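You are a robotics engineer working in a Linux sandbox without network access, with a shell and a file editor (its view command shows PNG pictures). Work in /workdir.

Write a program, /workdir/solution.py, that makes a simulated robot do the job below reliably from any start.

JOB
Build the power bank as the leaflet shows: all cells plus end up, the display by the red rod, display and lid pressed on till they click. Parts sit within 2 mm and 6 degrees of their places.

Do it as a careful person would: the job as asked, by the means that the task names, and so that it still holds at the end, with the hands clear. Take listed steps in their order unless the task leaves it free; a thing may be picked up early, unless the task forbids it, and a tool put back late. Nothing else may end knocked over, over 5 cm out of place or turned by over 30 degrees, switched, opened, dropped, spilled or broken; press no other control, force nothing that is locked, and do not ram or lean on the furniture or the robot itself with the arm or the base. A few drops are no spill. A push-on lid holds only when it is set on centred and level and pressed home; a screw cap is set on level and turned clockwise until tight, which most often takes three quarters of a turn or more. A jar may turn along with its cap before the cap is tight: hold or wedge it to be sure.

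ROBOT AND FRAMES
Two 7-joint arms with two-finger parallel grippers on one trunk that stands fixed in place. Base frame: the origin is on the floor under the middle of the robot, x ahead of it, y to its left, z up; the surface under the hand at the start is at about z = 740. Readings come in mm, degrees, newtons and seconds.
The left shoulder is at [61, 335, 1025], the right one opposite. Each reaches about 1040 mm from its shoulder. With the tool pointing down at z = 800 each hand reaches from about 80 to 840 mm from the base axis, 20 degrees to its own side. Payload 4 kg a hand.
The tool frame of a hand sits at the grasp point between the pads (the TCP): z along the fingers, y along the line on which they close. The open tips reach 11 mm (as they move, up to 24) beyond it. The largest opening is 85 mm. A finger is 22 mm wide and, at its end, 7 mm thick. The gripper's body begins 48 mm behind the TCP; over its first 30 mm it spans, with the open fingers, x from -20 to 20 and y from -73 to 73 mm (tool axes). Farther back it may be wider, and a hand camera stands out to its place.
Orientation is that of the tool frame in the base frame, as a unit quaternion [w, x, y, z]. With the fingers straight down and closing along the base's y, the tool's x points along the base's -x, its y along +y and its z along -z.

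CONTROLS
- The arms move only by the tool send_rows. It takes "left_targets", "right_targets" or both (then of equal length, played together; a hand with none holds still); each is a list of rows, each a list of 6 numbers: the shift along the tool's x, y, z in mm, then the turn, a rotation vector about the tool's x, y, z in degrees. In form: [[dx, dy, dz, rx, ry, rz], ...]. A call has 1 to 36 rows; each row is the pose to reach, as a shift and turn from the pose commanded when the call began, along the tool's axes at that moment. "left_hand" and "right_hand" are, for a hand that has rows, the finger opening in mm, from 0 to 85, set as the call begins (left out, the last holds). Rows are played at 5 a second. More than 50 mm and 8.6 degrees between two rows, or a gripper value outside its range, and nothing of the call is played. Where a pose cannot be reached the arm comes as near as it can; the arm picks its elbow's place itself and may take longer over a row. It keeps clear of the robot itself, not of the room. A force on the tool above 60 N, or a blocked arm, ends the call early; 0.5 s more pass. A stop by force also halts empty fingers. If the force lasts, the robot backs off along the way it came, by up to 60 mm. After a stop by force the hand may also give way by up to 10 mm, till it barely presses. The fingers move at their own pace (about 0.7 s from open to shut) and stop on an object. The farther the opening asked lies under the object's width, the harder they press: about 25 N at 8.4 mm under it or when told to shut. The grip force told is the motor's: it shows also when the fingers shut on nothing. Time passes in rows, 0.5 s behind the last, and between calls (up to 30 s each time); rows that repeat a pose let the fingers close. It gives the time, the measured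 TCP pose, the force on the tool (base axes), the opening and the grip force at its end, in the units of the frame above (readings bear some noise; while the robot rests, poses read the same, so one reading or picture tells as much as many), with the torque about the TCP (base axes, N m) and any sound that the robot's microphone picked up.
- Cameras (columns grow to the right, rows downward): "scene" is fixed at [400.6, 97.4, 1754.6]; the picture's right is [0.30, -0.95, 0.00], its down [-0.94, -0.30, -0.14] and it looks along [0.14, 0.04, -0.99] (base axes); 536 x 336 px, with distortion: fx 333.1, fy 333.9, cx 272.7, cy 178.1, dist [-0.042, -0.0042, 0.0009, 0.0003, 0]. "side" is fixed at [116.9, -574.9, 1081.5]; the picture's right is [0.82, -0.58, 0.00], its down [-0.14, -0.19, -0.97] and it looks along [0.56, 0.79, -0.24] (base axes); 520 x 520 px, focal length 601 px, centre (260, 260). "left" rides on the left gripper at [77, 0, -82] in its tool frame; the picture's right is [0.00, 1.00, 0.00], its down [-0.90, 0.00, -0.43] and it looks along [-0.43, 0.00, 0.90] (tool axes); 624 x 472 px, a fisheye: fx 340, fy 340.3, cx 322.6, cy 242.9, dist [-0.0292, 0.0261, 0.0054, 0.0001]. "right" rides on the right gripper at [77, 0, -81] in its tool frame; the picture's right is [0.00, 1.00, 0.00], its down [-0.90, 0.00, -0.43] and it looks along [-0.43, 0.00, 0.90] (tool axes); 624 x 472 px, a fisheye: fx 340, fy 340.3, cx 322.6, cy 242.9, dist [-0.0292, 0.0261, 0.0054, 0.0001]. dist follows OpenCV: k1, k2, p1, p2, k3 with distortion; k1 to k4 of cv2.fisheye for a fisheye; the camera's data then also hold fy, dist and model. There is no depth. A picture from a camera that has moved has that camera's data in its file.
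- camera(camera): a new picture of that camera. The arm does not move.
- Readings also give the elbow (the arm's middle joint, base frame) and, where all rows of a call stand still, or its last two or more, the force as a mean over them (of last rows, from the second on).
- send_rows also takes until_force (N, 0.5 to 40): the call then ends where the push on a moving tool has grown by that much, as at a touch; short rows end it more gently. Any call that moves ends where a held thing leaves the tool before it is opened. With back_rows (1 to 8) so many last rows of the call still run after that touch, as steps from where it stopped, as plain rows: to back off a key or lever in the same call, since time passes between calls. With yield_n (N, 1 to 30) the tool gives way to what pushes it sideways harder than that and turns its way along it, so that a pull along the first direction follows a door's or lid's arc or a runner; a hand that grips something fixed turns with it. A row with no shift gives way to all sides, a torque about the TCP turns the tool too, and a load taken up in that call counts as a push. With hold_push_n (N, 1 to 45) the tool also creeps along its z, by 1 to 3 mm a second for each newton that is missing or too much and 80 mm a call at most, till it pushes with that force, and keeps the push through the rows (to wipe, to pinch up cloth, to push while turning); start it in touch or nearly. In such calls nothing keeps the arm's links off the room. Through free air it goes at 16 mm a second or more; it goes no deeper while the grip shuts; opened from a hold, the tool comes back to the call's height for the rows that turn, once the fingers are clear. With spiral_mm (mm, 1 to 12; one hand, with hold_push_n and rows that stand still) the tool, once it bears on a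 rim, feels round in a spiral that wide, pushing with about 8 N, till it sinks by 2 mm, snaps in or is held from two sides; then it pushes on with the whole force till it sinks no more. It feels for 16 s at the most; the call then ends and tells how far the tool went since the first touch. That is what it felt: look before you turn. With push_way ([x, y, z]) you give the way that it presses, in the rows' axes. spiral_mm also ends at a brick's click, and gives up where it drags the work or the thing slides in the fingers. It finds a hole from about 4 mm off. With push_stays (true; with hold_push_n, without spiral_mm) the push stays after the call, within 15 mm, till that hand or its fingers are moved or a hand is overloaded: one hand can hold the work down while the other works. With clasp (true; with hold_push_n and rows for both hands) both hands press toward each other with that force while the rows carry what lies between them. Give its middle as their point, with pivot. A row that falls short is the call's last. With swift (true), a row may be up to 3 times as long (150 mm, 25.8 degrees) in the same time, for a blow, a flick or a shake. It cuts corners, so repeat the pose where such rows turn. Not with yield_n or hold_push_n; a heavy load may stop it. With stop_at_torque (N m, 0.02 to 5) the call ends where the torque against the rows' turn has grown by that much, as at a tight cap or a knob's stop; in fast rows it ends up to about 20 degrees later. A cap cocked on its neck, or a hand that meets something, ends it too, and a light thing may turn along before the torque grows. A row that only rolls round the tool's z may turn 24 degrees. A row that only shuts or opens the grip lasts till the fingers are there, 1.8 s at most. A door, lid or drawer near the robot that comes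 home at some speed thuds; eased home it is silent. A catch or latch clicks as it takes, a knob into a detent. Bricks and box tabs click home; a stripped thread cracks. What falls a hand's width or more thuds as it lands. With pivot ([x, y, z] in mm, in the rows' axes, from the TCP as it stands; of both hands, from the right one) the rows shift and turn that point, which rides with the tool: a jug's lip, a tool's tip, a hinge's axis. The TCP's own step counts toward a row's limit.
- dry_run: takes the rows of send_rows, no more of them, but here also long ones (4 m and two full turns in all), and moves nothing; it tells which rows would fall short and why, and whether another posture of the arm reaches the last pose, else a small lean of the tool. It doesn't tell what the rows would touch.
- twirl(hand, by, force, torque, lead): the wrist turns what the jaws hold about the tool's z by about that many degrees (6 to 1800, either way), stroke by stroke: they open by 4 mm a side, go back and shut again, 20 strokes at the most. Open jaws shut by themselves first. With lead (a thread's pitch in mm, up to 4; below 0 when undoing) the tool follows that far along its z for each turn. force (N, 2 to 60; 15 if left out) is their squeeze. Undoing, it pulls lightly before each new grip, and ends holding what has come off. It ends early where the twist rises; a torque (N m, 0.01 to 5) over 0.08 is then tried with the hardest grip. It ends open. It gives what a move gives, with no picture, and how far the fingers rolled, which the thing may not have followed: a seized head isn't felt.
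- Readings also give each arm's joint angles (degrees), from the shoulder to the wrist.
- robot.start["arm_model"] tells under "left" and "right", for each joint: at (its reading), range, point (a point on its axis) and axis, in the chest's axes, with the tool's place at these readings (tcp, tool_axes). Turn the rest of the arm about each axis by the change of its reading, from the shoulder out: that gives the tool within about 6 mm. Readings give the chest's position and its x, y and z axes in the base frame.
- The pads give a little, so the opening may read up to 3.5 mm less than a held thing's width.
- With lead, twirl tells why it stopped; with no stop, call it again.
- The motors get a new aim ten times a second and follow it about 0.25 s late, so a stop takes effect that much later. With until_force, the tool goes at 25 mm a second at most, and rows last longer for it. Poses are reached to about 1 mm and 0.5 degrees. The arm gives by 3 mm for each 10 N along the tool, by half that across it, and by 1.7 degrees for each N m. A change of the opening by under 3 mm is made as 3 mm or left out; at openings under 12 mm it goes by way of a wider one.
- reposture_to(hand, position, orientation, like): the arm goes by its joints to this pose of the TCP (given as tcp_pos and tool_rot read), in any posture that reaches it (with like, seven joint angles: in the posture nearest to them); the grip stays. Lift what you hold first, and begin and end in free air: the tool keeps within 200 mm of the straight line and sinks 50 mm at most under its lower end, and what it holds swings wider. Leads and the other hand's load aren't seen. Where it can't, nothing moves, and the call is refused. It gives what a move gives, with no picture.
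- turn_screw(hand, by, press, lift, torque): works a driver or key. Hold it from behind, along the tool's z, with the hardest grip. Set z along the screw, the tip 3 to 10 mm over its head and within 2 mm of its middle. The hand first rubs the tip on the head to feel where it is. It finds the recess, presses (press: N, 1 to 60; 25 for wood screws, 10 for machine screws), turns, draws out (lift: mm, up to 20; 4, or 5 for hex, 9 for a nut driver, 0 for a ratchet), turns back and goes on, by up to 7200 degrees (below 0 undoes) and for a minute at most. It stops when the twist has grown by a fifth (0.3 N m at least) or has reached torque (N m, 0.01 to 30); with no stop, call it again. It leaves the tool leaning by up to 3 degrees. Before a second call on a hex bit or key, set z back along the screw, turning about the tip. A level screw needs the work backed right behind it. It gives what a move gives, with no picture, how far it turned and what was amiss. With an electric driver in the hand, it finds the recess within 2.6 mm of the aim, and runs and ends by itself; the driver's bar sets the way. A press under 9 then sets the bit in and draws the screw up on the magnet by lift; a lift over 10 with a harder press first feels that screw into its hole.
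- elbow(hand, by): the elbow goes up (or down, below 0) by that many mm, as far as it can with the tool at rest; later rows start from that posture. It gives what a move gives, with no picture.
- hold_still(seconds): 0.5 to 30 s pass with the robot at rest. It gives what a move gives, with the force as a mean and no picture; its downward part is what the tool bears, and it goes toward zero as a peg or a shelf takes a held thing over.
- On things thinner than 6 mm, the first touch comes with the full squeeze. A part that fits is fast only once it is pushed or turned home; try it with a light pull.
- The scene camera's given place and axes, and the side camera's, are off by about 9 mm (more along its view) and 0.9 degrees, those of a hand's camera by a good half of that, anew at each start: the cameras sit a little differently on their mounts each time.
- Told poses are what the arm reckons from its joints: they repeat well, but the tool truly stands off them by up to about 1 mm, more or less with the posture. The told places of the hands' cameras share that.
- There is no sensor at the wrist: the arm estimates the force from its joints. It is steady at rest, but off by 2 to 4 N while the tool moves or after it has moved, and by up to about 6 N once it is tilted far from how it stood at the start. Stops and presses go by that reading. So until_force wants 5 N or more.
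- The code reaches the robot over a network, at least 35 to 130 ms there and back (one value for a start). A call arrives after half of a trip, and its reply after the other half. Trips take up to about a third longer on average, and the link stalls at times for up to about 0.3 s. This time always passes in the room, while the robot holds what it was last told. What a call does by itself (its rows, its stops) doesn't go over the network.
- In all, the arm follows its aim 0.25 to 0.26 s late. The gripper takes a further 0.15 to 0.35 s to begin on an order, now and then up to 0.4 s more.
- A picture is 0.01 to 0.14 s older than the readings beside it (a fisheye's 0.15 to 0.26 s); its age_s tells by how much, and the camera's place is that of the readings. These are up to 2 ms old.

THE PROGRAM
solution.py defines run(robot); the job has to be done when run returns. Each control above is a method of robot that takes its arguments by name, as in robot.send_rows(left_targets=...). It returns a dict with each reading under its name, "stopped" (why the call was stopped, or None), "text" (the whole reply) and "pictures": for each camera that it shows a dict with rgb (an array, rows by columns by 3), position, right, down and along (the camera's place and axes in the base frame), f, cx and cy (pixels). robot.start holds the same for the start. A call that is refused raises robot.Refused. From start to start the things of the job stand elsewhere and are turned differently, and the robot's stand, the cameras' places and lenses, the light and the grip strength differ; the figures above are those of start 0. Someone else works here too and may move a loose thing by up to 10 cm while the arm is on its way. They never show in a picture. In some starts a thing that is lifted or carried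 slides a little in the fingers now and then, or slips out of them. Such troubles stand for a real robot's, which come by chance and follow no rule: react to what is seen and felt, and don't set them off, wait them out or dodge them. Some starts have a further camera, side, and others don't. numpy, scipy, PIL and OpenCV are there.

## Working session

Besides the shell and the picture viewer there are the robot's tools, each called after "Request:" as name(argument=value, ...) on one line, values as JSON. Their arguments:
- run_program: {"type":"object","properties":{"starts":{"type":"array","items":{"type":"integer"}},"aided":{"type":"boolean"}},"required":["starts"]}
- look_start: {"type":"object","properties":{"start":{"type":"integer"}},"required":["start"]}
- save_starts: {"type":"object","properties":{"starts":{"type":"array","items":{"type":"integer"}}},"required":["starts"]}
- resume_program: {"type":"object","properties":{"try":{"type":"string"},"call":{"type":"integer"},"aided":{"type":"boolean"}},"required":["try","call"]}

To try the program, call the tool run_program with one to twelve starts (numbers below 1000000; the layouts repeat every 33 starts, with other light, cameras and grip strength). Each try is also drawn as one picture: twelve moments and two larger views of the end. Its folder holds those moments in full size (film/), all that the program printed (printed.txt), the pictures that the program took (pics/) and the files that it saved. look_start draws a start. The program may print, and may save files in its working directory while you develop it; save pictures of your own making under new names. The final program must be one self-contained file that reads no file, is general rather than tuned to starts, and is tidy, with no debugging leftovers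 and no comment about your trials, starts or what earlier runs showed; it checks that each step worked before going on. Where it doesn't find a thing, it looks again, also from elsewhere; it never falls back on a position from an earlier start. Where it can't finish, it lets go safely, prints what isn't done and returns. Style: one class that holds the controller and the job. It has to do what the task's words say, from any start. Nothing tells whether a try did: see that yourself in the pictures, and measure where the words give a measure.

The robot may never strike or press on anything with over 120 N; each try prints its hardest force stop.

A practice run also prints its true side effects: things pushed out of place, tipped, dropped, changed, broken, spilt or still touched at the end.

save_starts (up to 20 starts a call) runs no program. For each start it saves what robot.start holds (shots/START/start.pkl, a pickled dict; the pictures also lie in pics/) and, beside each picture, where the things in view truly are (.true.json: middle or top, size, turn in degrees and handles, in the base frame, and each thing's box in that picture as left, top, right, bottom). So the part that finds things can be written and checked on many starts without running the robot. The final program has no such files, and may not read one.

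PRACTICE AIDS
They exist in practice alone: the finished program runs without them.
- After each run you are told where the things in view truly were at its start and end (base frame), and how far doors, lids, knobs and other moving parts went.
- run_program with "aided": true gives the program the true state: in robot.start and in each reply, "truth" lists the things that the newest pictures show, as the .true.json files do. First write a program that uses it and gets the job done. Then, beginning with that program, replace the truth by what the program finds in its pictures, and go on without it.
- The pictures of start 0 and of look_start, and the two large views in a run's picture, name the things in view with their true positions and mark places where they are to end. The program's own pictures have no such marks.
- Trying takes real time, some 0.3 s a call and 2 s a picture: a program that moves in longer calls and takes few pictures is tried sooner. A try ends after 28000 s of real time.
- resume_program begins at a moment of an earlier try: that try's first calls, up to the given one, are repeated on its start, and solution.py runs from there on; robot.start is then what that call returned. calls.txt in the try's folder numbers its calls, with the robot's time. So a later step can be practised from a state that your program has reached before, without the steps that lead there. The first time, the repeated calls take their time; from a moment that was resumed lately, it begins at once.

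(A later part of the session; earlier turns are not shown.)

```bash
cd /workdir; cat src/p2b_find.py src/p2c_hold.py src/p3_ctl.py
```

```text
# ---------------------------------------------------------------- recognising parts

def nearest_views(views, point, count=3):
    showing = [view for view in views if in_sight(view, point[None])[0]]
    return sorted(showing, key=lambda view: norm(view.camera[:3, 3] - point))[:count]


def off_tint(tints, colour):
    """How far tints are from a colour, which glare may have paled."""
    share = np.clip(tints @ colour / (colour @ colour), 0.55, 1)
    return norm(tints - share[..., None] * colour, axis=-1)


def off_colour(views, kind, pose):
    inside = itertools.product(*[np.linspace(low, high, count + 2)[1:-1]
                                 for low, high, count in zip(*box_of(kind.body), (15, 5, 3))])
    return off_tint(tint(colour_at(views, apply(pose, list(inside)))), kind.colour)


def examine(views, kind, rest, spot, blockers=()):
    """The part that rests about at a spot, fitted both ways round where its ends differ."""
    axes = np.abs(rest.pose[:3, :3].T)
    spread = np.r_[axes @ (3, 3, 0.4), axes @ (0.5, 0.3, 3)]
    best = None
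    for turn in (0, 180) if kind.directed or not rest.upright else (0,):
        for ground in settled(spot @ frame(yaw=turn), rest.foot):
            slack = np.r_[1, 1, 3, 8, 5, 1] if lean(ground) > 0.5 else 1
            found = fit(views, kind.model, ground @ rest.pose, spread * slack, (6, 4, 3, 3, 2, 2), blockers)
            if best is None or found.score > best.score:
                best = found
    hops = [axes @ (1.5, 0, 0), axes @ (0, 1.5, 0)] + [(PITCH, 0, 0)] * kind.repeating
    best = improved(best, views, kind.model, hops, blockers)
    return SimpleNamespace(kind=kind, rest=rest, pose=best.pose, score=best.score,
                           spot=best.pose @ inv(rest.pose), stain=off_colour(views, kind, best.pose))


def search(views, kind, rest, centre, half):
    """Places in a region at which the views may show a part, each with its merit."""
    points, tangents, _ = visible_edges(kind.model, apply(inv(rest.pose), (0, 0, 1e4)))
    points, tangents = apply(rest.pose, points), tangents @ rest.pose[:3, :3].T
    level = np.median(points[:, 2])
    keep = (np.abs(points[:, 2] - level) < 4) & (np.abs(tangents[:, 2]) < 0.5)
    length = np.ptp(points[:, 0])
    yaws = [0] if kind.round and rest.upright else range(0, 180, int(550 / max(length, 50)))
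    found = []
    for floor in (MAT, MAT + 7 if length > 100 and level < 5 else TABLE):
        plan = overhead(views, (*centre, floor - 1 + level), half, 2 if length > 100 else 1.5)
        score, best_yaw = scan(plan, points[keep, :2], tangents[keep][:, [1, 0]] * (1, -1), yaws)
        if norm(kind.colour) > 0.15 and (kind is not CELL or not rest.upright):
            score -= 2 * np.clip(off_tint(cv2.blur(plan.maps[..., 2:], (5, 5)), kind.colour) - 0.07, 0, 0.1)
        for strength, spot in peaks(plan, score, best_yaw, 14 if kind is CELL else 4, 12 + length / 5):
            near = nearest_views(views, spot[:3, 3])
            if strength > 0.15 and near and (np.abs(spot[:2, 3]) > JIG_FRAME[0].half).any():
                part = examine(near, kind, rest, spot)
                part.merit = part.score + strength - 3 * max(0, part.stain - 0.07)
                found += [part] if part.score > 0.4 and part.stain < 0.14 else []
    return found


def bodies(part):
    return [(part.pose, prism) for prism in part.kind.solids]


def corners_of(pose, box):
    return apply(pose, list(itertools.product(*box.T)))


def top_of(part):
    return max(corners_of(part.pose, box_of(prism))[:, 2].max() for prism in part.kind.solids)


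def overlap(first, second):
    """Whether two findings claim the same room."""
    core = box_of(first.kind.body) + [[1], [-1]] * np.array([3, 3, -3])
    return clearance(first.pose, core[None], solids(bodies(second))) < -2


# ---------------------------------------------------------------- ways to hold a part

def holds(kind, final):
    """The ways to hold a kind of part, best first; if final, only those that can fit it."""
    ways = []
    for number, grip in enumerate(kind.grips):
        steepest, rolls = (grip.max_tilt, (0,)) if final else (60, (0, -4, 4, -8, 8, -14, 14))
        for offset, tilt, roll in itertools.product(grip.offsets, range(-60, 61, 15), rolls):
            if steepest is None or abs(tilt) > steepest:
                continue
            sine, cosine = np.sin(np.radians(tilt)), np.cos(np.radians(tilt))
            height = grip.tip + 11 * abs(sine)
            contact = np.clip(offset - 11 * cosine * np.sign(tilt), -grip.length, grip.length)
            lowest = height + (contact - offset) * sine / cosine
            for opening in (grip.width + 14, grip.width + 8):
                rise = max(0, grip.span[0] - grip.tip + (opening / 2 + 7) * abs(np.sin(np.radians(roll))))
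                if lowest + rise > grip.span[1] or abs(contact - offset) > 11 * cosine + 0.1:
                    continue
                fingers = pointing((0, 0, 0), 0, tilt) @ shift(z=-tip_length(grip.width))
                cost = ((tilt / 15) ** 2 + max(tilt, 0) / 10 + abs(offset) / 9 + abs(roll) * 1.2 + number
                        + (opening < grip.width + 10))
                for yaw in range(0, 360, 15 if kind.round else 180):
                    facing = frame(yaw=yaw * kind.directed) @ shift(offset, 0, height)
                    ways.append(SimpleNamespace(
                        grip=grip, opening=opening, cost=cost, twin=frame(yaw=0 if kind.directed else yaw),
                        name=(number, offset, tilt, yaw * kind.directed), roll=roll,
                        tool=grip.pose @ facing @ frame((0, 0, rise), roll=roll / 2 * (kind.body.high < 30)) @ fingers,
                        approach=grip.pose @ facing @ frame((0, 0, rise), roll=roll) @ fingers))
    return sorted(ways, key=lambda way: way.cost)


def cheapest(plans):
    return min(filter(None, plans), key=lambda plan: plan.cost, default=None)


class PowerBankBuilder:
    """The controller and the job. Once the jig is found, all poses count from it."""

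    def __init__(self, robot):
        self.robot = robot
        self.reading = robot.start
        self.hand = "right"
        self.arms = {}
        for hand in ("left", "right"):
            shoulder = np.add(robot.start["arm_model"][hand]["point"][1], robot.start["chest position"])
            self.arms[hand] = SimpleNamespace(
                shoulder=shoulder, origin=np.eye(4), mount=MOUNT, aim=self.told(hand), doubt=np.ones(6),
                park=pointing((330, 1.25 * shoulder[1], BENCH + 260), 180), posture=robot.start[hand + "_joint angles"])
        self.loose = []
        self.built = []
        self.vacant = []
        self.load = None
        self.clicked = False

    # ------------------------------------------------------------ the arms

    @property
    def arm(self):
        return self.arms[self.hand]

    @property
    def tool(self):
        return inv(self.arm.origin) @ self.told(self.hand)

    @property
    def opening(self):
        return self.reading[self.hand + "_opening"]

    def told(self, hand):
        w, x, y, z = self.reading[hand + "_tool_rot"]
        pose = shift(*self.reading[hand + "_tcp_pos"])
        pose[:3, :3] = Rotation.from_quat([x, y, z, w]).as_matrix()
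        return pose

    def rebase(self, hand, origin):
        """Lets the hand's poses count from a new origin."""
        arm, back = self.arms[hand], inv(origin)
        arm.origin, arm.shoulder = arm.origin @ origin, apply(back, arm.shoulder)
        arm.aim, arm.park = back @ arm.aim, back @ arm.park

    def bearing(self, hand, point):
        dx, dy, _ = point - self.arms[hand].shoulder
        return np.degrees(np.arctan2(dy, dx))

    def twist(self, hand, tool):
        """The tool's heading against the arm's; the wrist cannot turn through zero."""
        return (heading(tool) - self.bearing(hand, apply(tool, (0, 0, -WRIST)))) % 360

    def reaches(self, hand, tool, reach=REACH):
        """Whether the arm can take the pose, with its elbow up and its wrist well within range."""
        wrist = apply(tool, (0, 0, -WRIST)) - self.arms[hand].shoulder
        span = norm(wrist)
        if not (330 < span < reach and 35 < self.twist(hand, tool) < 325):
            return False
        rise = np.arcsin(wrist[2] / span) - np.arccos(
            (span ** 2 + FOREARM ** 2 - UPPER_ARM ** 2) / (2 * span * FOREARM))
        forearm = np.r_[np.cos(rise) * wrist[:2] / norm(wrist[:2]), np.sin(rise)]
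        return 10 < np.degrees(np.arccos(forearm @ tool[:3, 2])) < 104

    def within_reach(self, tool, pivot):
        """The pose, leant about the pivot no more than the arm's length asks."""
        axis = np.cross(tool[:3, 2], pivot - self.arm.shoulder)
        nudge = shift(*pivot) @ from_row(np.r_[0, 0, 0, 0.5 * axis / norm(axis)]) @ shift(*-pivot)
        for _ in range(90):
            if norm(apply(tool, (0, 0, -WRIST)) - self.arm.shoulder) < REACH + 3:
                break
            tool = nudge @ tool
        return tool

    def between(self, start, goal, step):
        """Poses from start to goal, a row apart."""
        first = heading(start)
        turn = self.twist(self.hand, goal) - self.twist(self.hand, start)
        turn += wrap(heading(goal) - first - turn)
        upright = frame(yaw=-first) @ start
        swing = to_row(frame(yaw=-first - turn) @ goal @ inv(upright)) * (0, 0, 0, 1, 1, 1)
        way = goal[:3, 3] - start[:3, 3]
        count = int(max(1, np.ceil(norm(way) / step), np.ceil(np.hypot(turn, norm(swing)) / 8)))
        poses = []
        for share in np.arange(1, count + 1) / count:
            pose = frame(yaw=first + share * turn) @ from_row(share * swing) @ upright
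            pose[:3, 3] = start[:3, 3] + share * way
            poses.append(pose)
        return poses

    def play(self, path, **options):
        """Sends one call of rows; tells whether the arm was stopped on the way."""
        arm = self.arm
        options[self.hand + "_targets"] = [to_row(inv(arm.aim) @ pose).tolist() for pose in path]
        self.reading = self.robot.send_rows(**options)
        self.clicked |= "snap" in str(self.reading.get("heard"))
        stopped = self.reading["stopped"]
        error = to_row(inv(path[-1]) @ self.tool)
        short = not stopped and "until_force" not in options and max(norm(error[:3]) / 6, norm(error[3:]) / 3) > 1
        travel = norm(path[-1][:3, 3] - arm.aim[:3, 3])
        if stopped or short:
            arm.aim, arm.doubt = self.tool, np.ones(6)
        elif travel > 2 and "until_force" not in options:
            # Rows count from the pose last commanded, which shows only through noisy readings.
            doubt = arm.doubt + np.repeat([(travel / 300) ** 2, 0.01], 3)
            arm.doubt = doubt / (doubt + 1)
            arm.aim = path[-1] @ from_row(arm.doubt * error)
        else:
            arm.aim = path[-1]
        if self.load and (self.opening < self.load.width - 4 or "left the tool" in str(stopped)):
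            name, self.load = self.load.kind.name, None
            raise RuntimeError(f"the {name} slipped out of the fingers")
        if short:
            self.regain_posture()
            raise RuntimeError(f"the {self.hand} arm fell short")
        return bool(stopped)

    def regain_posture(self):
        """Takes the arm by its joints to an upright pose in its usual posture."""
        place = self.tool[:3, 3]
        tool = self.raised(pointing(place, self.bearing(self.hand, place) + 180), CEILING + 60)
        tool = self.arm.origin @ self.within_reach(tool, tool[:3, 3])
        x, y, z, w = Rotation.from_matrix(tool[:3, :3]).as_quat()
        self.reading = self.robot.reposture_to(
            hand=self.hand, position=tool[:3, 3].tolist(), orientation=[w, x, y, z], like=self.arm.posture)
        self.arm.aim = self.tool

    def route(self, goals, step):
        """Rows from the present aim by way of the goals, all within the arm's reach."""
        path = [self.arm.aim]
        for start, goal in zip([self.arm.aim, *goals], goals):
            for pose in self.between(start, goal, step):
                path += self.between(path[-1], self.within_reach(pose, pose[:3, 3]), 49)
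        return path[1:] or path

    def move(self, *goals, step=45, grip=None):
        """Takes the tool through free air by way of the goals."""
        path = self.route(goals, step)
        path.append(path[-1])
        options = {} if grip is None else {self.hand + "_hand": float(grip)}
        for first in range(0, len(path), 24):
            if self.play(path[first:first + 24], **options):
                raise RuntimeError(f"the {self.hand} arm was stopped on its way")

    def feel(self, goal, force, step=45):
        """Goes toward the goal until the force grows; tells whether it did."""
        step = max(step, norm(goal[:3, 3] - self.arm.aim[:3, 3]) / 34)
        return self.play(self.route([goal], step), until_force=force)

    def raised(self, tool, height=CEILING):
        """The pose, raised until the hand and its load are above a height."""
        boxes = [(tool, box) for opening in (self.load.width if self.load else 0, 85) for box in hand_boxes(opening)]
        if self.load:
            boxes.append((tool @ self.load.pose, box_of(self.load.kind.body)))
        lowest = min(corners_of(pose, box)[:, 2].min() for pose, box in boxes)
        return shift(z=max(0, height - lowest)) @ tool

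    def travel(self, goal, grip=None):
        """Up, across above everything on the bench, and down to the goal; upright if the wrist needs it."""
        ends = self.raised(self.arm.aim), self.raised(goal)
        corners = ends
        if not all(self.reaches(self.hand, pose, REACH + 5) for pose in self.route(ends, 45)):
            corners = ends[0], *[self.raised(pointing(pose[:3, 3], heading(pose))) for pose in ends], ends[1]
        self.move(*corners, goal, grip=grip)

    def use(self, hand):
        """Parks the other hand."""
        if hand != self.hand:
            self.travel(self.arm.park)
            self.hand = hand

    # ------------------------------------------------------------ seeing

    def look(self):
        self.reading = self.robot.hold_still(seconds=0.5)
        picture = self.robot.camera(camera=self.hand)["pictures"][self.hand]
        left, _, right = np.linalg.svd(np.array([picture["right"], picture["down"], picture["along"]]).T)
        tool = self.told(self.hand)
        tool[:3, :3] = left @ right @ MOUNT[:3, :3].T
        tool = inv(self.arm.origin) @ tool
        return SimpleNamespace(
            tool=tool, camera=tool @ self.arm.mount, hand_boxes=hand_boxes(self.opening)[1:] + [[-1.2], [1.2]],
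            lens=[picture["f"], picture["fy"], picture["cx"], picture["cy"], *picture["dist"]],
            image=cv2.GaussianBlur(picture["rgb"].astype(np.float32), (0, 0), 0.6))

    def view_from(self, spot, twist=180, tilt=0, distance=150):
        """Takes a picture of a spot from above it."""
        spot = np.asarray(spot, float)
        tool = pointing(spot, self.bearing(self.hand, spot) + twist, tilt) @ shift(-35, 0, -distance)
        self.travel(self.raised(self.within_reach(tool, spot)), grip=85)
        return self.look()

    def jig_in(self, view, near, half):
        """The jig's pose as one view shows it, or None."""
        plan = overhead([view], near, half, 2)
        top = shape(*JIG_FRAME)
        for _, pose in peaks(plan, *scan(plan, top.points[:, :2], top.normals, range(0, 180, 3)), 3, 30):
            found = fit([view], top, pose, (8, 8, 15, 1.5, 1.5, 3), (6, 4, 3, 2, 2))
            found = fit([view], JIG, found.pose, (3, 3, 5, 1.5, 1.5, 1), (4, 3, 2, 2))
            reds = [tint(colour_at([view], apply(found.pose, [(x, 0, z) for z in range(10, 70, 3)])))[0]
                    for x in (ROD, -ROD)]
            if found.score > 0.6 and abs(reds[0] - reds[1]) > 0.06:
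                return found.pose @ frame(yaw=0 if reds[0] > reds[1] else 180)
        return None

    def find_jig(self):
        """Looks over the bench until the jig shows, and counts from there."""
        for hand in self.arms:
            self.rebase(hand, shift(z=BENCH - TABLE))
        for hand, x, y in (("left", 600, 150), ("left", 600, 330), ("left", 450, 200),
                           ("right", 600, 0), ("right", 600, -300), ("right", 450, -200)):
            self.use(hand)
            jig = self.jig_in(self.view_from((x, y, 0), distance=220), (x, y, 0), (200, 280))
            if jig is not None:
                for name in self.arms:
                    self.rebase(name, frame((*jig[:2, 3], 0), heading(jig)))
                return
        raise RuntimeError("the jig was not found")

    def calibrate(self, views):
        """Finds how the camera sits on its mount from the jig and the fingers in the views."""
        sightings = [(view, self.jig_in(view, (0, 0, 0), (115, 55))) for view in views]
        sightings = [(view.tool, inv(view.camera) @ jig) for view, jig in sightings if jig is not None]
        if len(sightings) < 4:
            raise RuntimeError(f"the {self.hand} camera saw too little of the jig")
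        tip = tip_length(self.opening)
        pads = shape(*[slab(side * (self.opening / 2 + 3.5), 3.5, 11, 0.2, -37.5, 0, "tbs") for side in (-1, 1)])
        pads_pose, pads_seen = frame((0, 0, tip), 90), []

        def misfit(unknown):
            mount, back = MOUNT @ from_row(unknown[:6]), inv(frame(unknown[6:9], unknown[9]))
            return np.concatenate(
                [unknown / (6, 6, 6, 0.6, 0.6, 0.6, 50, 50, 1, 5)]
                + [to_row(back @ tool @ mount @ jig) / (0.5, 0.5, 0.7, 0.8, 0.4, 0.1) for tool, jig in sightings]
                + [(apply(mount, tips) - pads_pose[:3, 3]) / 0.1 for tips in pads_seen])

        unknown = least_squares(misfit, np.zeros(10), loss="soft_l1").x
        unknown = least_squares(misfit, unknown, loss="cauchy", f_scale=2).x
        mount = MOUNT @ from_row(unknown[:6])
        bare = [SimpleNamespace(**{**vars(view), "camera": mount, "hand_boxes": []}) for view in views]
        found = fit(bare, pads, pads_pose, (3, 3, 3, 0.01, 0.01, 0.01), (8, 5, 3, 2, 2))
        if found.score > 0.35:
            pads_seen.append(apply(inv(mount), found.pose[:3, 3]))
            unknown = least_squares(misfit, unknown, loss="soft_l1", f_scale=2).x
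            unknown = least_squares(misfit, unknown, loss="cauchy", f_scale=2).x
        self.arm.mount, jig = MOUNT @ from_row(unknown[:6]), frame(unknown[6:9], unknown[9])
        self.rebase(self.hand, jig)
        for view in views:
            view.tool = inv(jig) @ view.tool
            view.camera = view.tool @ self.arm.mount

    def survey(self, hand, twist=180):
        """Pictures of the hand's half of the mat."""
        self.use(hand)
        side = 1 if hand == "right" else -1
        return [self.view_from((side * x, y, 0), twist, distance=205)
                for x, y in ((100, 135), (300, 135), (300, -75), (100, -75))]

    def first_look(self):
        """Calibrates both cameras and finds the parts."""
        self.find_jig()
        views = []
        for hand in self.arms:
            self.use(hand)
            own = [self.view_from((0, 0, 0), twist, tilt)
                   for twist, tilt in ((180, -15), (100, -15), (100, 15), (260, 15), (260, -15))]
            views += self.survey(hand)
            self.calibrate(own + views[-4:])
        self.take_stock(views)

    def missing(self, kind):
        """How many parts of a kind are neither built in nor known to lie on the bench."""
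        return sum(step.kind is kind for step in STEPS[len(self.built):]) - sum(
            part.kind is kind for part in self.loose)

    def take_stock(self, views, centre=(0, 20), half=(440, 260)):
        """Searches a region of the views for the parts that are missing."""
        kinds = {step.kind.name: step.kind for step in STEPS}.values()
        for upright in (True, False):
            findings = [part for kind in kinds if self.missing(kind) for rest in kind.rests
                        if rest.upright == upright for part in search(views, kind, rest, centre, half)]
            for part in findings:
                part.merit -= 0.4 * sum(other.kind is part.kind and norm(other.pose[:3, 3] - part.pose[:3, 3]) < 5
                                        for other in self.vacant)
            for part in sorted(findings, key=lambda part: -part.merit):
                if self.missing(part.kind) and not any(overlap(part, other) for other in self.loose):
                    self.loose.append(part)
```

```bash
cd /workdir; cat src/p4_job.py src/p5_exec.py
```

```text
    # ------------------------------------------------------------ planning

    def obstacles(self, *without):
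        parts = [part for part in self.loose + self.built if not any(part is other for other in without)]
        return [body for part in parts for body in bodies(part)] + FIXTURES

    def taking(self, part, hand, hold, things):
        """The plan to take a part with a hand in one way, or None if that can't be done."""
        tool = part.pose @ hold.twin @ hold.approach
        if tool[2, 2] > -0.55 or not all(self.reaches(hand, shift(z=z) @ tool) for z in (0, 15)):
            return None
        shapes = [hand_boxes(opening) for opening in (hold.opening, hold.grip.width)]
        gap = min(clearance(tool, boxes, things) for boxes in shapes)
        if gap < 1 or min(clearance(tool, boxes, GROUND_SOLIDS) for boxes in shapes) < 0.3:
            return None
        cost = hold.cost + max(0, 8 - gap) ** 2 / 6 + 0.5 * (hand != self.hand)
        return SimpleNamespace(part=part, hand=hand, hold=hold, cost=cost, gap=gap)

    def placing(self, kind, hand, hold, pose, lift, drop, things):
        """The pose, or its twin, to which a hand can bring a part that it holds in one way, or None.

        The part must be upright from lift above the pose on, and is let go at drop above it.
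        """
        for goal in (pose,) if kind.directed else (pose, pose @ frame(yaw=180)):
            if all(self.reaches(hand, shift(z=z) @ goal @ hold.tool) for z in (0, lift)):
                tool, boxes = shift(z=drop) @ goal @ hold.tool, hand_boxes(hold.grip.width + 9)
                if min(clearance(tool, boxes, packed) for packed in (things, GROUND_SOLIDS)) > 0.2:
                    return goal
        return None

    def plan_direct(self, part, step, *without):
        """The best plan to take a part straight to its seat, or None."""
        things, best, goals = solids(self.obstacles(part, *without)), None, {}
        lift = max(step.entry + 10, 80) - step.pose[2, 3]
        for hold, hand in itertools.product(holds(part.kind, True), self.arms):
            if best and hold.cost >= best.cost:
                break
            if (hand, hold.name) not in goals:
                goals[hand, hold.name] = self.placing(part.kind, hand, hold, step.pose, lift, step.drop, things)
            plan = goals[hand, hold.name] is not None and self.taking(part, hand, hold, things)
            if plan and (best is None or plan.cost < best.cost):
                best, plan.goal, plan.step = plan, goals[hand, hold.name], step
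        return best

    def free_spots(self, part):
        """Poses in which a part can be set down on the mat, the most open ones first."""
        things, box = solids(self.obstacles(part) + RISERS), box_of(part.kind.body)
        spots = [frame((x, y, MAT), yaw) for y in (100, -72, 65, 135, 30, -30) for x in (0, -90, 90, -180, -260)
                 for yaw in ((0, 45, 90, 135) if not part.kind.directed else range(0, 360, 45))]
        gaps = [min(clearance(spot, box[None], things), 60) for spot in spots]
        return [spot for gap, spot in sorted(zip(gaps, spots), key=lambda pair: -pair[0] // 15)
                if gap > 15 and (ground_height(apply(spot, 1.2 * box)) == MAT).all()]

    def plan_detour(self, part, *without):
        """The best plan to set a part down where it can be taken anew for its step, or None."""
        things, plans = solids(self.obstacles(part, *without)), []
        step = next(step for step in STEPS[len(self.built):] if step.kind is part.kind)
        takings = (self.taking(part, hand, hold, things)
                   for hold, hand in itertools.product(holds(part.kind, False), self.arms))
        takings = sorted(itertools.islice(filter(None, takings), 40), key=lambda plan: plan.cost)
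        for spot in self.free_spots(part)[:40] if takings else ():
            for plan in takings:
                drop = max(0, 0.8 - plan.hold.grip.tip)
                goal = self.placing(part.kind, plan.hand, plan.hold, spot, 15, drop, things)
                if goal is not None:
                    onward = self.plan_direct(SimpleNamespace(kind=part.kind, pose=goal), step, part)
                    if onward:
                        plans.append(SimpleNamespace(**{**vars(plan), "cost": plan.cost + onward.cost + 7},
                                                     goal=goal, drop=drop, step=None))
                    break
            if len(plans) == 6:
                break
        return cheapest(plans)

    def choose(self, step):
        """The next thing to do for a step: fit its part, move that part, or move one that is in the way."""
        parts = [part for part in self.loose if part.kind is step.kind]
        plans = [self.plan_direct(part, step) for part in parts]
        if not any(plan and plan.cost < 8 for plan in plans):
            plans += [self.plan_detour(part) for part in parts]
        if not any(plan and plan.cost < 14 for plan in plans):
            for part, other in itertools.product(parts, self.loose):
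                if other is not part and norm(other.pose[:2, 3] - part.pose[:2, 3]) < 170:
                    freed = self.plan_direct(part, step, other) or self.plan_detour(part, other)
                    aside = freed and freed.cost < 12 and self.plan_detour(other)
                    if aside:
                        aside.cost += freed.cost
                        plans.append(aside)
        return cheapest(plans)
    # ------------------------------------------------------------ handling

    def blockers(self, *without):
        """What may hide things from the camera: the cell rings and the parts, wherever they are."""
        parts = [(part.pose, part.kind) for part in self.loose + self.built
                 if not any(part is other for other in without)]
        if self.load:
            parts.append((self.tool @ self.load.pose, self.load.kind))
        return [(shift(), RING_BOXES)] + [(pose, box_of(kind.body) + [[-0.3], [0.3]]) for pose, kind in parts]

    def forget(self, part):
        self.loose = [other for other in self.loose if other is not part]

    def review(self, part):
        """Fits a loose part anew from where the hand is; if it is gone, searches the picture for it."""
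        view = self.look()
        found = examine([view], part.kind, part.rest, part.spot, self.blockers(part))
        if found.score > 0.45:
            vars(part).update(vars(found))
            return True
        self.forget(part)
        self.vacant.append(part)
        self.take_stock([view], part.spot[:2, 3], (180, 180))
        return False

    def refit_load(self, view, along, down, pitch, slides=(0,), blockers=()):
        """Finds how the load sits in the fingers, in which it may have shifted by about so much."""
        load = self.load
        pivot = apply(inv(load.pose), (0, 0, tip_length(load.width) - 3))
        spread = (along, 0.3, down, 0.5 + abs(load.roll) / 2, pitch, 0.5)
        fits = {slide: fit([view], load.kind.model, shift(z=-slide) @ view.tool @ load.pose, spread,
                           blockers=blockers, pivot=pivot) for slide in slides}
        found = fits[max(slides, key=lambda slide: fits[slide].score - slide / 100)]
        if found.score < 0.3:
            raise RuntimeError(f"the {load.kind.name} does not show between the fingers")
        load.pose = inv(view.tool) @ found.pose

    def take(self, plan):
        """Picks a part up; returns False without it if it lies otherwise than the plan had it."""
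        part, hold = plan.part, plan.hold
        self.use(plan.hand)
        planned = part.pose @ hold.twin @ hold.approach
        self.travel(self.raised(planned), grip=85)
        if not self.review(part):
            return False
        tool = part.pose @ hold.twin @ hold.approach
        if np.abs(to_row(inv(planned) @ tool)).max() > 8 or not self.taking(
                part, self.hand, hold, solids(self.obstacles(part))):
            return False
        self.move(self.raised(tool), grip=hold.opening)
        if self.feel(self.raised(tool, top_of(part) + 10), 9):
            raise RuntimeError(f"the fingers met something above the {part.kind.name}")
        near = fit([self.look()], part.kind.model, part.pose, (1, 1, 0.5, 0.5, 0.5, 0.7), blockers=self.blockers(part))
        if near.score < 0.3 or norm(near.pose[:3, 3] - part.pose[:3, 3]) > 2.5:
            return False
        if self.feel(tool, 9) and self.tool[2, 3] > tool[2, 3] + 2.5:
            raise RuntimeError(f"the fingers met something beside the {part.kind.name}")
        self.move(grip=0)
        if abs(self.opening + 0.5 - hold.grip.width) > 2.5:
            raise RuntimeError(f"the fingers missed the {part.kind.name}")
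        self.forget(part)
        dx, _, dz = (inv(self.tool) @ tool)[:3, 3]
        blockers = self.blockers()
        self.load = SimpleNamespace(kind=part.kind, width=hold.grip.width, roll=hold.roll,
                                    pose=shift(dx, 0, dz) @ inv(hold.tool))
        self.refit_load(self.look(), 0.7, 0.5, 0.5, blockers=blockers)
        self.move(shift(z=15) @ self.arm.aim, step=8)
        return True

    def carrying(self, pose):
        """The tool pose that brings the load to a pose."""
        return pose @ inv(self.load.pose)

    def let_go(self):
        """Opens the fingers a little and draws them up."""
        self.load = None
        self.move(grip=min(85, self.opening + 10))
        self.move(shift(z=25) @ self.arm.aim, step=13)
        self.move(self.raised(shift(z=25) @ self.arm.aim))

    def check_load(self):
        view = self.look()
        small = self.load.kind.body.half[0] < 20
        self.refit_load(view, 0.3 if small else 1, 1.5, 1.5, (0, 2.5, 5, 7.5, 10))
        return view

    def set_down(self, spot, drop=0):
        """Stands the load on the mat."""
        kind = self.load.kind
        self.travel(self.raised(self.carrying(spot)))
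        self.check_load()
        self.move(self.raised(self.carrying(spot)))
        self.feel(self.carrying(shift(z=drop + 10) @ spot), 9)
        self.feel(self.carrying(shift(z=drop - 1) @ spot), 6, 2)
        self.let_go()
        self.loose.append(SimpleNamespace(kind=kind, rest=kind.rests[0], pose=spot, spot=spot))

    def stack_in(self, view, base=None):
        """Where a view shows the stack, going by the jig or by one of the parts built in."""
        jig = fit([view], JIG, shift(), (1, 1, 0.5, 0.1, 0.1, 0.4), (4, 3, 2, 2), self.blockers()).pose
        for step in self.built:
            if step.kind is base:
                found = fit([view], base.model, jig @ step.pose, (0.7, 0.7, 0.5, 0.3, 0.3, 0.4), (4, 3, 2, 2),
                            self.blockers(step))
                return found.pose @ inv(step.pose) if found.score > 0.3 else jig
        return jig

    def lower(self, step, goal, side, nudge):
        """Lines the load up with its seat and lowers it; tells whether it went home."""
        entry = step.entry - step.pose[2, 3]
        lift = max(step.entry + 9, 93) - step.pose[2, 3]
        self.travel(self.carrying(shift(0, side * (30 + 0.3 * step.kind.body.high), lift) @ goal))
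        seat = self.stack_in(self.check_load(), step.on) @ shift(*nudge) @ goal
        seat = frame(seat[:3, 3], heading(seat))

        def height():
            return (self.tool @ self.load.pose)[2, 3] - seat[2, 3] - step.drop

        self.move(self.carrying(shift(z=lift) @ seat))
        if lift > entry + 15 and self.feel(self.carrying(shift(z=entry + 7) @ seat), 9):
            return False
        for force, depth in ((6, 1.5), (8, 4)):
            self.feel(self.carrying(shift(z=step.drop - depth) @ seat), force, 1.5)
            if height() > 2:
                self.check_load()
            if height() <= 2:
                return True
        return False

    def seated(self, step):
        """Whether a picture from where the hand is shows the step's part in its seat."""
        self.move(grip=85)
        view = self.look()
        seat = self.stack_in(view) @ step.pose
        fits = {rise: fit([view], step.kind.model, shift(z=rise) @ seat, np.ones(6),
                          blockers=self.blockers(step)) for rise in (0, 3, 6, 9)}
        found = fits[max(fits, key=lambda rise: fits[rise].score - rise / 50)]
        off = to_row(inv(seat) @ found.pose)
        return found.score > 0.35 and norm(off[:2]) < 2 and abs(off[2]) < 2 and norm(off[3:]) < 3

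    def press(self, step, forces):
        """Presses on a part with the shut finger tips, harder each time, until it clicks."""
        yaw = 0 if abs(wrap(heading(self.arm.aim))) < 90 else 180
        top = apply(step.pose, (step.press or 0, 0, step.kind.body.high))
        tool = pointing(top, yaw) @ shift(z=-tip_length(0))
        self.travel(self.raised(tool), grip=0)
        self.feel(shift(z=5) @ tool, 9)
        for force in forces:
            if not self.clicked:
                self.feel(shift(z=-28) @ tool, force, 1)
        self.move(self.raised(shift(z=50) @ self.arm.aim))

    def fit_in(self, step, goal):
        """Puts the load into its seat."""
        name = step.kind.name
        self.clicked = False
        for side, nudge in ((-1, (0, 0)), (1, (0, 0)), (-1, (1.2, 0)), (-1, (-1.2, 0)), (1, (0, 1.2)), (1, (0, -1.2))):
            if self.lower(step, goal, side, nudge):
                break
            self.feel(self.raised(self.arm.aim), 15)
        else:
            raise RuntimeError(f"the {name} does not go into its seat")
        self.let_go()
        if step.press is not None:
            self.press(step, (13, 17, 21, 24))
            if not self.clicked:
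                raise RuntimeError(f"the {name} did not click")
        if not self.seated(step):
            raise RuntimeError(f"the {name} does not sit in its place")
        self.built.append(step)

    # ------------------------------------------------------------ the job

    def look_again(self, twist):
        """Takes stock of the bench anew."""
        hands = sorted(self.arms, key=lambda hand: hand != self.hand)
        self.loose = []
        self.take_stock([view for hand in hands for view in self.survey(hand, twist)])

    def advance(self, step):
        """Makes one move toward a step."""
        for twist in (180, 120, 240):
            if any(self.missing(later.kind) for later in STEPS):
                self.look_again(twist)
        plan = self.choose(step)
        if not plan:
            raise RuntimeError(f"there is no way to take the {step.kind.name}")
        if self.take(plan):
            if plan.step:
                self.fit_in(step, plan.goal)
            else:
                self.set_down(plan.goal, plan.drop)

    def free_hand(self):
        """Sets down what the hand holds and draws it up."""
        if self.load:
            load = self.load
            things = solids(self.obstacles())
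            hold = SimpleNamespace(tool=inv(load.pose), grip=load)
            goals = (self.placing(load.kind, self.hand, hold, spot, 15, 5, things) for spot in self.free_spots(load))
            self.set_down(next(goal for goal in goals if goal is not None))
        else:
            self.let_go()

    def build(self):
        self.first_look()
        setbacks = 0
        while len(self.built) < len(STEPS) and setbacks < 4:
            try:
                self.advance(STEPS[len(self.built)])
            except RuntimeError as error:
                print("Setback:", error)
                setbacks += 1
                self.free_hand()
        self.travel(self.arm.park)
        for step in STEPS[len(self.built):]:
            print("Not fitted:", step.kind.name)
```

```bash
cd /workdir; cat src/dev_base.py src/dev_log.py; cat tools/mk.sh tools/k.sh tools/ed.py tools/pl.py tools/stock.py tools/map.py tools/lib.py; ls runs | tail -20
```

```text
import pickle, time
np.set_printoptions(precision=2, suppress=True, linewidth=200)
NAMES = {'green spring board': 'spring board', 'tall grey cell holder': 'grey holder', 'purple cell': 'cell', 'white cell holder': 'white holder',
         'blue control board': 'control board', 'charge display': 'display', 'orange button': 'button', 'aluminium sleeve': 'sleeve', 'black port lid': 'lid', 'black end cap': 'cap'}
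LOG = open('log.txt', 'w')
def log(*a): LOG.write(" ".join(map(str, a)) + "\n"); LOG.flush()
def show(p): return np.r_[p[:3, 3], Rotation.from_matrix(p[:3, :3]).as_euler('ZYX', degrees=True)]
_fit = fit
def fit(views, model, guess, spread, *a, **k):
    f = _fit(views, model, guess, spread, *a, **k)
    if Dev.verbose and k.get('start') is None:
        name = next((s.kind.name for s in STEPS if s.kind.model is model), 'jig')
        log('    fit', name, 'sc %.2f' % f.score, 'n', sum(len(m.points) for m in f.matches), 'pose', show(f.pose), 'd', to_row(inv(guess) @ f.pose))
    return f
class Dev(PowerBankBuilder):
    n = 0; verbose = False; calls = 0; metas = []
    def look(s):
        v = super().look(); d = {k: x for k, x in vars(v).items() if k != 'image'}
        d.update(hand=s.hand, load=s.load and (s.load.kind.name, s.load.pose), built=len(s.built), opening=s.opening, origin=s.arm.origin, mount=s.arm.mount)
        d['image'] = s.robot.last; pickle.dump(d, open(f'v{s.n:02d}.pkl', 'wb')); v.n = s.n; s.n += 1
        log('  view', v.n, 't %.0f' % s.reading['clock'])
        if s.robot.truth is not None and Dev.verbose: s.note_truth()
        return v
    def note_truth(s):
        back = inv(s.arm.origin)
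        for t in s.robot.truth:
            if t['name'] in NAMES:
                c = apply(back, t['centre']); k = NAMES[t['name']]
                if not any(o[0] == k and norm(np.subtract(o[1], t['centre'])) < 1.5 for o in s.metas):
                    s.metas.append((k, t['centre'])); log('      T', k, c, t['yaw'] + 90, t['tilt'])
    def play(s, path, **o):
        try: return super().play(path, **o)
        finally:
            r = s.reading; h = s.hand; e = to_row(inv(path[-1]) @ s.tool)
            if r['stopped'] or 'until_force' in o or r.get('heard') or len(path) < 3 or norm(e[:3]) > 1.2:
                log('  mv', h[0], 'call', s.robot.n, 't %.0f' % r['clock'], show(s.tool)[:4], 'e', e[:3], o.get('until_force', ''), 'STOP' if r['stopped'] else '', r['stopped'] if r['stopped'] and 'until_force' not in o else '', 'F', r[h + '_wrist_force'], 'o', r[h + '_opening'], r.get('heard') or '', 'load', s.load and show(s.tool @ s.load.pose))
    def take_stock(s, *a, **k):
        Dev.verbose = False; t = time.process_time(); super().take_stock(*a, **k); Dev.verbose = True
        log('STOCK %.0fs' % (time.process_time() - t))
        for p in s.loose if len(a) == 1 else s.loose[-1:]: log('   ', p.kind.name, p.rest.upright, show(p.pose), 'sc %.2f st %.2f m %.2f' % (getattr(p, 'score', 0), getattr(p, 'stain', 0), getattr(p, 'merit', 0)))
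    def calibrate(s, views):
        super().calibrate(views); log('CAL', s.hand, show(s.arm.origin), to_row(inv(MOUNT) @ s.arm.mount))
        for v in views:
            d = pickle.load(open(f'v{v.n:02d}.pkl', 'rb')); d.update(tool=v.tool, camera=v.camera, origin=s.arm.origin, mount=s.arm.mount); pickle.dump(d, open(f'v{v.n:02d}.pkl', 'wb'))
    def choose(s, step):
        t = time.process_time(); p = super().choose(step)
        log('PLAN', len(s.built), step.kind.name, 'call', s.robot.n, p and (p.part.kind.name, p.hand, p.hold.name, p.hold.roll, 'gap %.1f' % p.gap, 'direct' if p.step else ('detour', show(p.goal))), '%.0fs' % (time.process_time() - t)); return p
    def refit_load(s, *a, **k):
        old = s.load.pose; super().refit_load(*a, **k); log('  HAND', s.load.kind.name, to_row(inv(old) @ s.load.pose))
    def review(s, p):
        ok = super().review(p); log('  REVIEW', p.kind.name, ok, show(p.pose), 'sc %.2f st %.2f' % (getattr(p, 'score', 0), getattr(p, 'stain', 0))); return ok
    def regain_posture(s):
        log('SHORT', s.reading['text'][:600]); super().regain_posture()
    def lower(s, *a):
        ok = super().lower(*a); log('  LOWER', a[0].kind.name, a[2:], ok); return ok
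    def seated(s, step):
        ok = super().seated(step); log('  SEATED', step.kind.name, ok); return ok
class Tap:
    def __init__(s, robot): s.r = robot; s.n = 0; s.start = robot.start; s.Refused = robot.Refused; s.truth = None
    def __getattr__(s, name):
        def call(**k):
            s.n += 1; out = getattr(s.r, name)(**k)
            if name == 'camera': s.last = out['pictures'][k['camera']]['rgb']; s.truth = out.get('truth')
            elif name != 'send_rows' and out.get('heard'): log('  HEARD', name, out['heard'])
            return out
        return call
_print = print
def print(*a): log('PRINT', *a)
def run(robot):
    try: Dev(Tap(robot)).build()
    except Exception:
        import traceback; log(traceback.format_exc()); _print(traceback.format_exc().splitlines()[-1][:150])
cd /workdir/src; cat p1_base.py p1b_search.py p2_parts.py p2b_find.py p2c_hold.py p3_ctl.py p4_job.py p5_exec.py dev_base.py dev_log.py "$@" > ../solution.py; python3 -c "import ast;ast.parse(open('/workdir/solution.py').read())"; date
# key lines of a run: k.sh 019_start0 [from-pattern] [to-pattern]
grep -E "^(PLAN|PRINT|STOCK|CAL|Traceback|[A-Za-z]*Error)|STOP|LOWER|SEATED.*False|snap|thud|HEARD" /workdir/runs/$1/log.txt | grep -v "LOWER.*(-1, (0, 0)) True" | cut -c1-${2:-190}
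import glob
def rep(old,new,count=1):
    hits=[f for f in sorted(glob.glob('/workdir/src/p*.py'))+['/workdir/src/dev_log.py'] if old in open(f).read()]
    assert len(hits)==1,(hits,old)
    s=open(hits[0]).read();assert count==0 or s.count(old)==count,(s.count(old),old)
    open(hits[0],'w').write(s.replace(old,new))
def block(first,last,new):
    """replace from first up to (not including) last; last=None: to the end of file"""
    hits=[f for f in sorted(glob.glob('/workdir/src/p*.py')) if first in open(f).read()]
    assert len(hits)==1,(hits,first)
    s=open(hits[0]).read();a=s.index(first);b=s.index(last,a+1) if last else len(s)
    open(hits[0],'w').write(s[:a]+new+s[b:])
from lib import *
KIND={s.kind.name:s.kind for s in STEPS}
def world(s):
    st=pickle.load(open(f'/workdir/shots/{s}/start.pkl','rb'))
    B=PowerBankBuilder(SimpleNamespace(start=st));T=things(s)
    c=[t for t in T if t['name']=='black end cap'][0]['centre'];J=frame((*c[:2],756.5),-90)
    for h in B.arms: B.rebase(h,J)
    for t in T:
        if t['name'] in NAMES:
            k=KIND[NAMES[t['name']]];rest=k.rests[1 if t['tilt']>60 else 0];h=(13.3 if k is CONTROL_BOARD else k.body.high)
            G=[g for g in settled(inv(J)@frame(t['centre'],t['yaw']),rest.foot)]
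            g=min(G,key=lambda g:abs(lean(g)-(t['tilt'] if rest.upright else 0))+abs(apply(J@g@rest.pose,(0,0,h/2))[2]-t['centre'][2]))
            B.loose.append(SimpleNamespace(kind=k,rest=rest,pose=g@rest.pose,spot=g,t=t))
            if rest.upright and abs(lean(g)-t['tilt'])>2.5: print('  settle',s,k.name,t['tilt'],[round(lean(g),1) for g in G])
    return B
def d(p):
    n,o,t,y=p.hold.name;r=p.hold.roll
    return ('' if p.step else '*')+p.hand[0]+"'"*n+(f"t{t}" if t else '')+(f"o{o}" if o else '')+(f"r{r}" if r else '')+(f"g{p.gap:.0f}" if p.gap<4 else '')
if __name__=='__main__':
  for s in map(int,sys.argv[1:]):
    B=world(s);out=[];t0=time.time()
    for step in STEPS:
        txt=''
        for k in range(4):
            q=B.choose(step)
            if not q: txt+='NONE:'+step.kind.name;p=[p for p in B.loose if p.kind is step.kind][0];break
            p=q.part;B.hand=q.hand;txt+=('' if p.kind is step.kind else p.kind.name)+d(q)
            if q.step: break
            p.pose=q.goal;p.rest=p.kind.rests[0];txt+='>'
        out.append(txt);B.loose=[o for o in B.loose if o is not p];B.built.append(step)
    print(s,' '.join(out[:2]),'|',' '.join(out[2:8]),'|',' '.join(out[8:]),f'{time.time()-t0:.0f}s',flush=True)
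from pl import *
import pl
def survey_views(run):
    d=glob.glob(f'/workdir/runs/{run}*')[0];L=open(d+'/log.txt').read().split('STOCK')[0]
    n=[int(l.split()[1]) for l in L.splitlines() if l.startswith('  view')]
    return [lv(run,i) for i in n[-13:-9]+n[-4:]]
def truth_parts(s,origin):
    B=world(s%33);J=B.arms['left'].origin
    for p in B.loose: p.pose=inv(origin)@J@p.pose;p.spot=inv(origin)@J@p.spot
    return B.loose
if __name__=='__main__':
  for run in sys.argv[1:]:
    s=int(run.split('start')[1]);V=survey_views(run);T=truth_parts(s,V[0].origin)
    B=world(s%33);B.loose=[];t=time.time();B.take_stock(V);out=[]
    for p in T:
        q=min([q for q in B.loose if q.kind is p.kind],key=lambda q:norm(q.spot[:2,3]-p.spot[:2,3]),default=None)
        e=q and norm(q.spot[:2,3]-p.spot[:2,3]);a=q and wrap(heading(q.spot)-heading(p.spot))
        bad=not q or e>2.5 or (not p.kind.round and (abs(a)>3 if p.kind.directed else min(abs(a),180-abs(a))>3))
        if bad or q.score<.5 or q.stain>.08:
            r=examine(nearest_views(V,p.spot[:3,3]),p.kind,p.rest,p.spot)
            out.append(f"{'BAD ' if bad else ''}{p.kind.name} sc{r.score:.2f} st{r.stain:.2f}"+(f" e{e:.0f} a{a:.0f} got sc{q.score:.2f} m{q.merit:.2f}" if bad and q else ''))
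    print(run,f'{time.time()-t:.0f}s',' | '.join(out),flush=True)
from pl import *
def draw(B,sc=.75):
    im=np.full((int(560*sc),int(900*sc),3),235,np.uint8);P=lambda q:np.rint(np.c_[(q[:,0]+450)*sc,(300-q[:,1])*sc]).astype(np.int32)
    def poly(pose,pr,c):
        pts,_=outline(pr,3);cv2.fillConvexPoly(im,cv2.convexHull(P(np.vstack([apply(pose,np.c_[pts,np.full(len(pts),z)]) for z in (pr.low,min(pr.high,100))]))),c)
    poly(*GROUND[1],(170,220,180))
    for g in RISERS+FIXTURES: poly(*g,(120,120,120))
    C={'spring board':(0,120,0),'cell':(150,60,200),'button':(255,130,0),'control board':(0,60,220),'lid':(0,0,0),'sleeve':(150,170,200),'white holder':(255,255,255),'grey holder':(90,90,90),'display':(0,200,200)}
    for p in B.loose: poly(p.pose,p.kind.body,C[p.kind.name])
    for a in B.arms.values(): cv2.circle(im,tuple(int(k) for k in P(a.shoulder[None])[0]),int(REACH*sc),(255,0,0),1)
    return im
if __name__=='__main__': grid([draw(world(int(s))) for s in sys.argv[1:]],3,'a')
import sys,pickle,glob,os,time;sys.path.insert(0,'/workdir/tools')
src=''.join(open(f).read() for f in sorted(glob.glob('/workdir/src/p[0-9]*.py'),key=lambda f:f.replace('_',' ')))
exec(src)
np.set_printoptions(precision=2,suppress=True,linewidth=200)
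from mont import grid,gam
def show(p): return np.r_[p[:3, 3], Rotation.from_matrix(p[:3, :3]).as_euler('ZYX', degrees=True)]
def lv(run,n):
    run=run.rstrip('/');d=f'/workdir/runs/{run}';d=d if os.path.isdir(d) else sorted(glob.glob(d+'*'))[0]
    v=SimpleNamespace(**pickle.load(open(f'{d}/v{n:02d}.pkl','rb')));v.image=cv2.GaussianBlur(v.image.astype(np.float32),(0,0),.6) if v.image.dtype==np.uint8 else v.image.astype(np.float32)
    if not hasattr(v,'hand_boxes'): v.hand_boxes=hand_boxes(v.opening)[1:]+[[-1.2],[1.2]]
    return v
def rgb(v): return gam(np.clip(v.image,0,255),.7)
def crop(v,X,r,size=400,fits=()):
    c=project(v,apply(inv(v.camera),X));s=size/(2*r)
    A=np.array([[s,0,size/2-s*c[0]],[0,s,size/2-s*c[1]]])
    im=cv2.warpAffine(rgb(v),A,(size,size),flags=cv2.INTER_CUBIC)
    for f in fits:
        for m in f.matches:
            if m.view is v:
                for u,o,g in zip(m.pixels,m.offsets,m.contrast):
                    q=A@np.r_[u,1];cv2.circle(im,(int(round(q[0])),int(round(q[1]))),1,(0,255,0) if abs(o)<.7 and g>8 else (255,0,0),0)
    return im
CAL=pickle.load(open('/workdir/tools/cal17.pkl','rb'))
def survey17(s,idx=(7,8,9,10,17,18,19,20)):
    V=[lv(f'017_start{s}',i) for i in idx]
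    for v in V: v.camera=v.tool@CAL[s,v.hand][0]
    return V,CAL[s,'left'][1]

from lay import things
NAMES = {'green spring board': 'spring board', 'tall grey cell holder': 'grey holder', 'purple cell': 'cell', 'white cell holder': 'white holder',
         'blue control board': 'control board', 'charge display': 'display', 'orange button': 'button', 'aluminium sleeve': 'sleeve', 'black port lid': 'lid'}
017_start3
017_start32
017_start7
017_start8
017_start9
018_start0
018_start10
018_start3
018_start7
019_start0
020_start10
020_start12
020_start13
020_start15
020_start24
020_start26
020_start3
020_start6
020_start7
020_start9
```

View /workdir/start0/pics/000_scene.png

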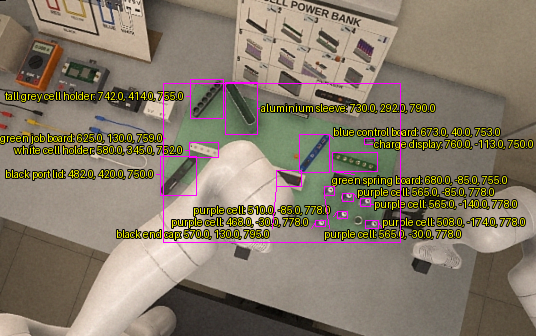

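```bash
cd /workdir; bash tools/mk.sh
```

```text
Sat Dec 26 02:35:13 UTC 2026
```

Request:
run_program(starts=[10], aided=true)

```text
start 10: the program ran to its end; ended at 761 s after 459 calls; force stops 0; side effects: none; picture: runs/021_start10/film.png
truly, at the start (base frame, mm): green spring board middle [680.0, -85.0, 755.0], turned -90.0 degrees; tall grey cell holder middle [755.0, 283.0, 755.0], turned 106.0 degrees; purple cell middle [447.0, -94.0, 772.0], turned 162.0 degrees; purple cell middle [517.0, -64.0, 778.0], turned 7.0 degrees; purple cell middle [510.0, -140.0, 778.0], turned -90.0 degrees; purple cell middle [565.0, -30.0, 778.0], turned -90.0 degrees; purple cell middle [565.0, -85.0, 778.0], turned -90.0 degrees; purple cell middle [565.0, -140.0, 778.0], turned -90.0 degrees; white cell holder middle [580.0, 345.0, 752.0], turned -90.0 degrees; blue control board middle [633.0, 99.0, 753.0], turned 73.0 degrees; orange button middle [612.0, -228.0, 745.0], turned -134.0 degrees; aluminium sleeve middle [618.0, 235.0, 790.0], turned -1.0 degrees; charge display middle [755.0, -131.0, 750.0], turned 44.0 degrees; black port lid middle [459.0, 401.0, 750.0], turned 137.0 degrees; black end cap middle [570.0, 130.0, 795.0], turned -90.0 degrees; green job board middle [625.0, 130.0, 759.0], turned -90.0 degrees
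truly, at the end (base frame, mm): green spring board middle [570.0, 131.0, 763.0], turned -90.0 degrees; tall grey cell holder middle [571.0, 131.0, 772.0], turned -90.0 degrees; purple cell middle [498.0, 220.0, 778.0], turned -152.0 degrees; purple cell middle [499.0, 131.0, 778.0], turned 10.0 degrees; purple cell middle [570.0, 162.0, 798.0], turned -90.0 degrees; purple cell middle [570.0, 141.0, 798.0], turned -90.0 degrees; purple cell middle [571.0, 121.0, 798.0], turned -90.0 degrees; purple cell middle [570.0, 183.0, 798.0], turned -90.0 degrees; white cell holder middle [580.0, 345.0, 752.0], turned -90.0 degrees; blue control board middle [633.0, 99.0, 753.0], turned 73.0 degrees; orange button middle [612.0, -228.0, 745.0], turned -134.0 degrees; aluminium sleeve middle [618.0, 235.0, 790.0], turned -1.0 degrees; charge display middle [755.0, -131.0, 750.0], turned 44.0 degrees; black port lid middle [459.0, 401.0, 750.0], turned 137.0 degrees; white usb lead middle [487.0, 603.0, 742.0]; white wide usb plug middle [466.0, 698.0, 744.0], turned 0.0 degrees
```

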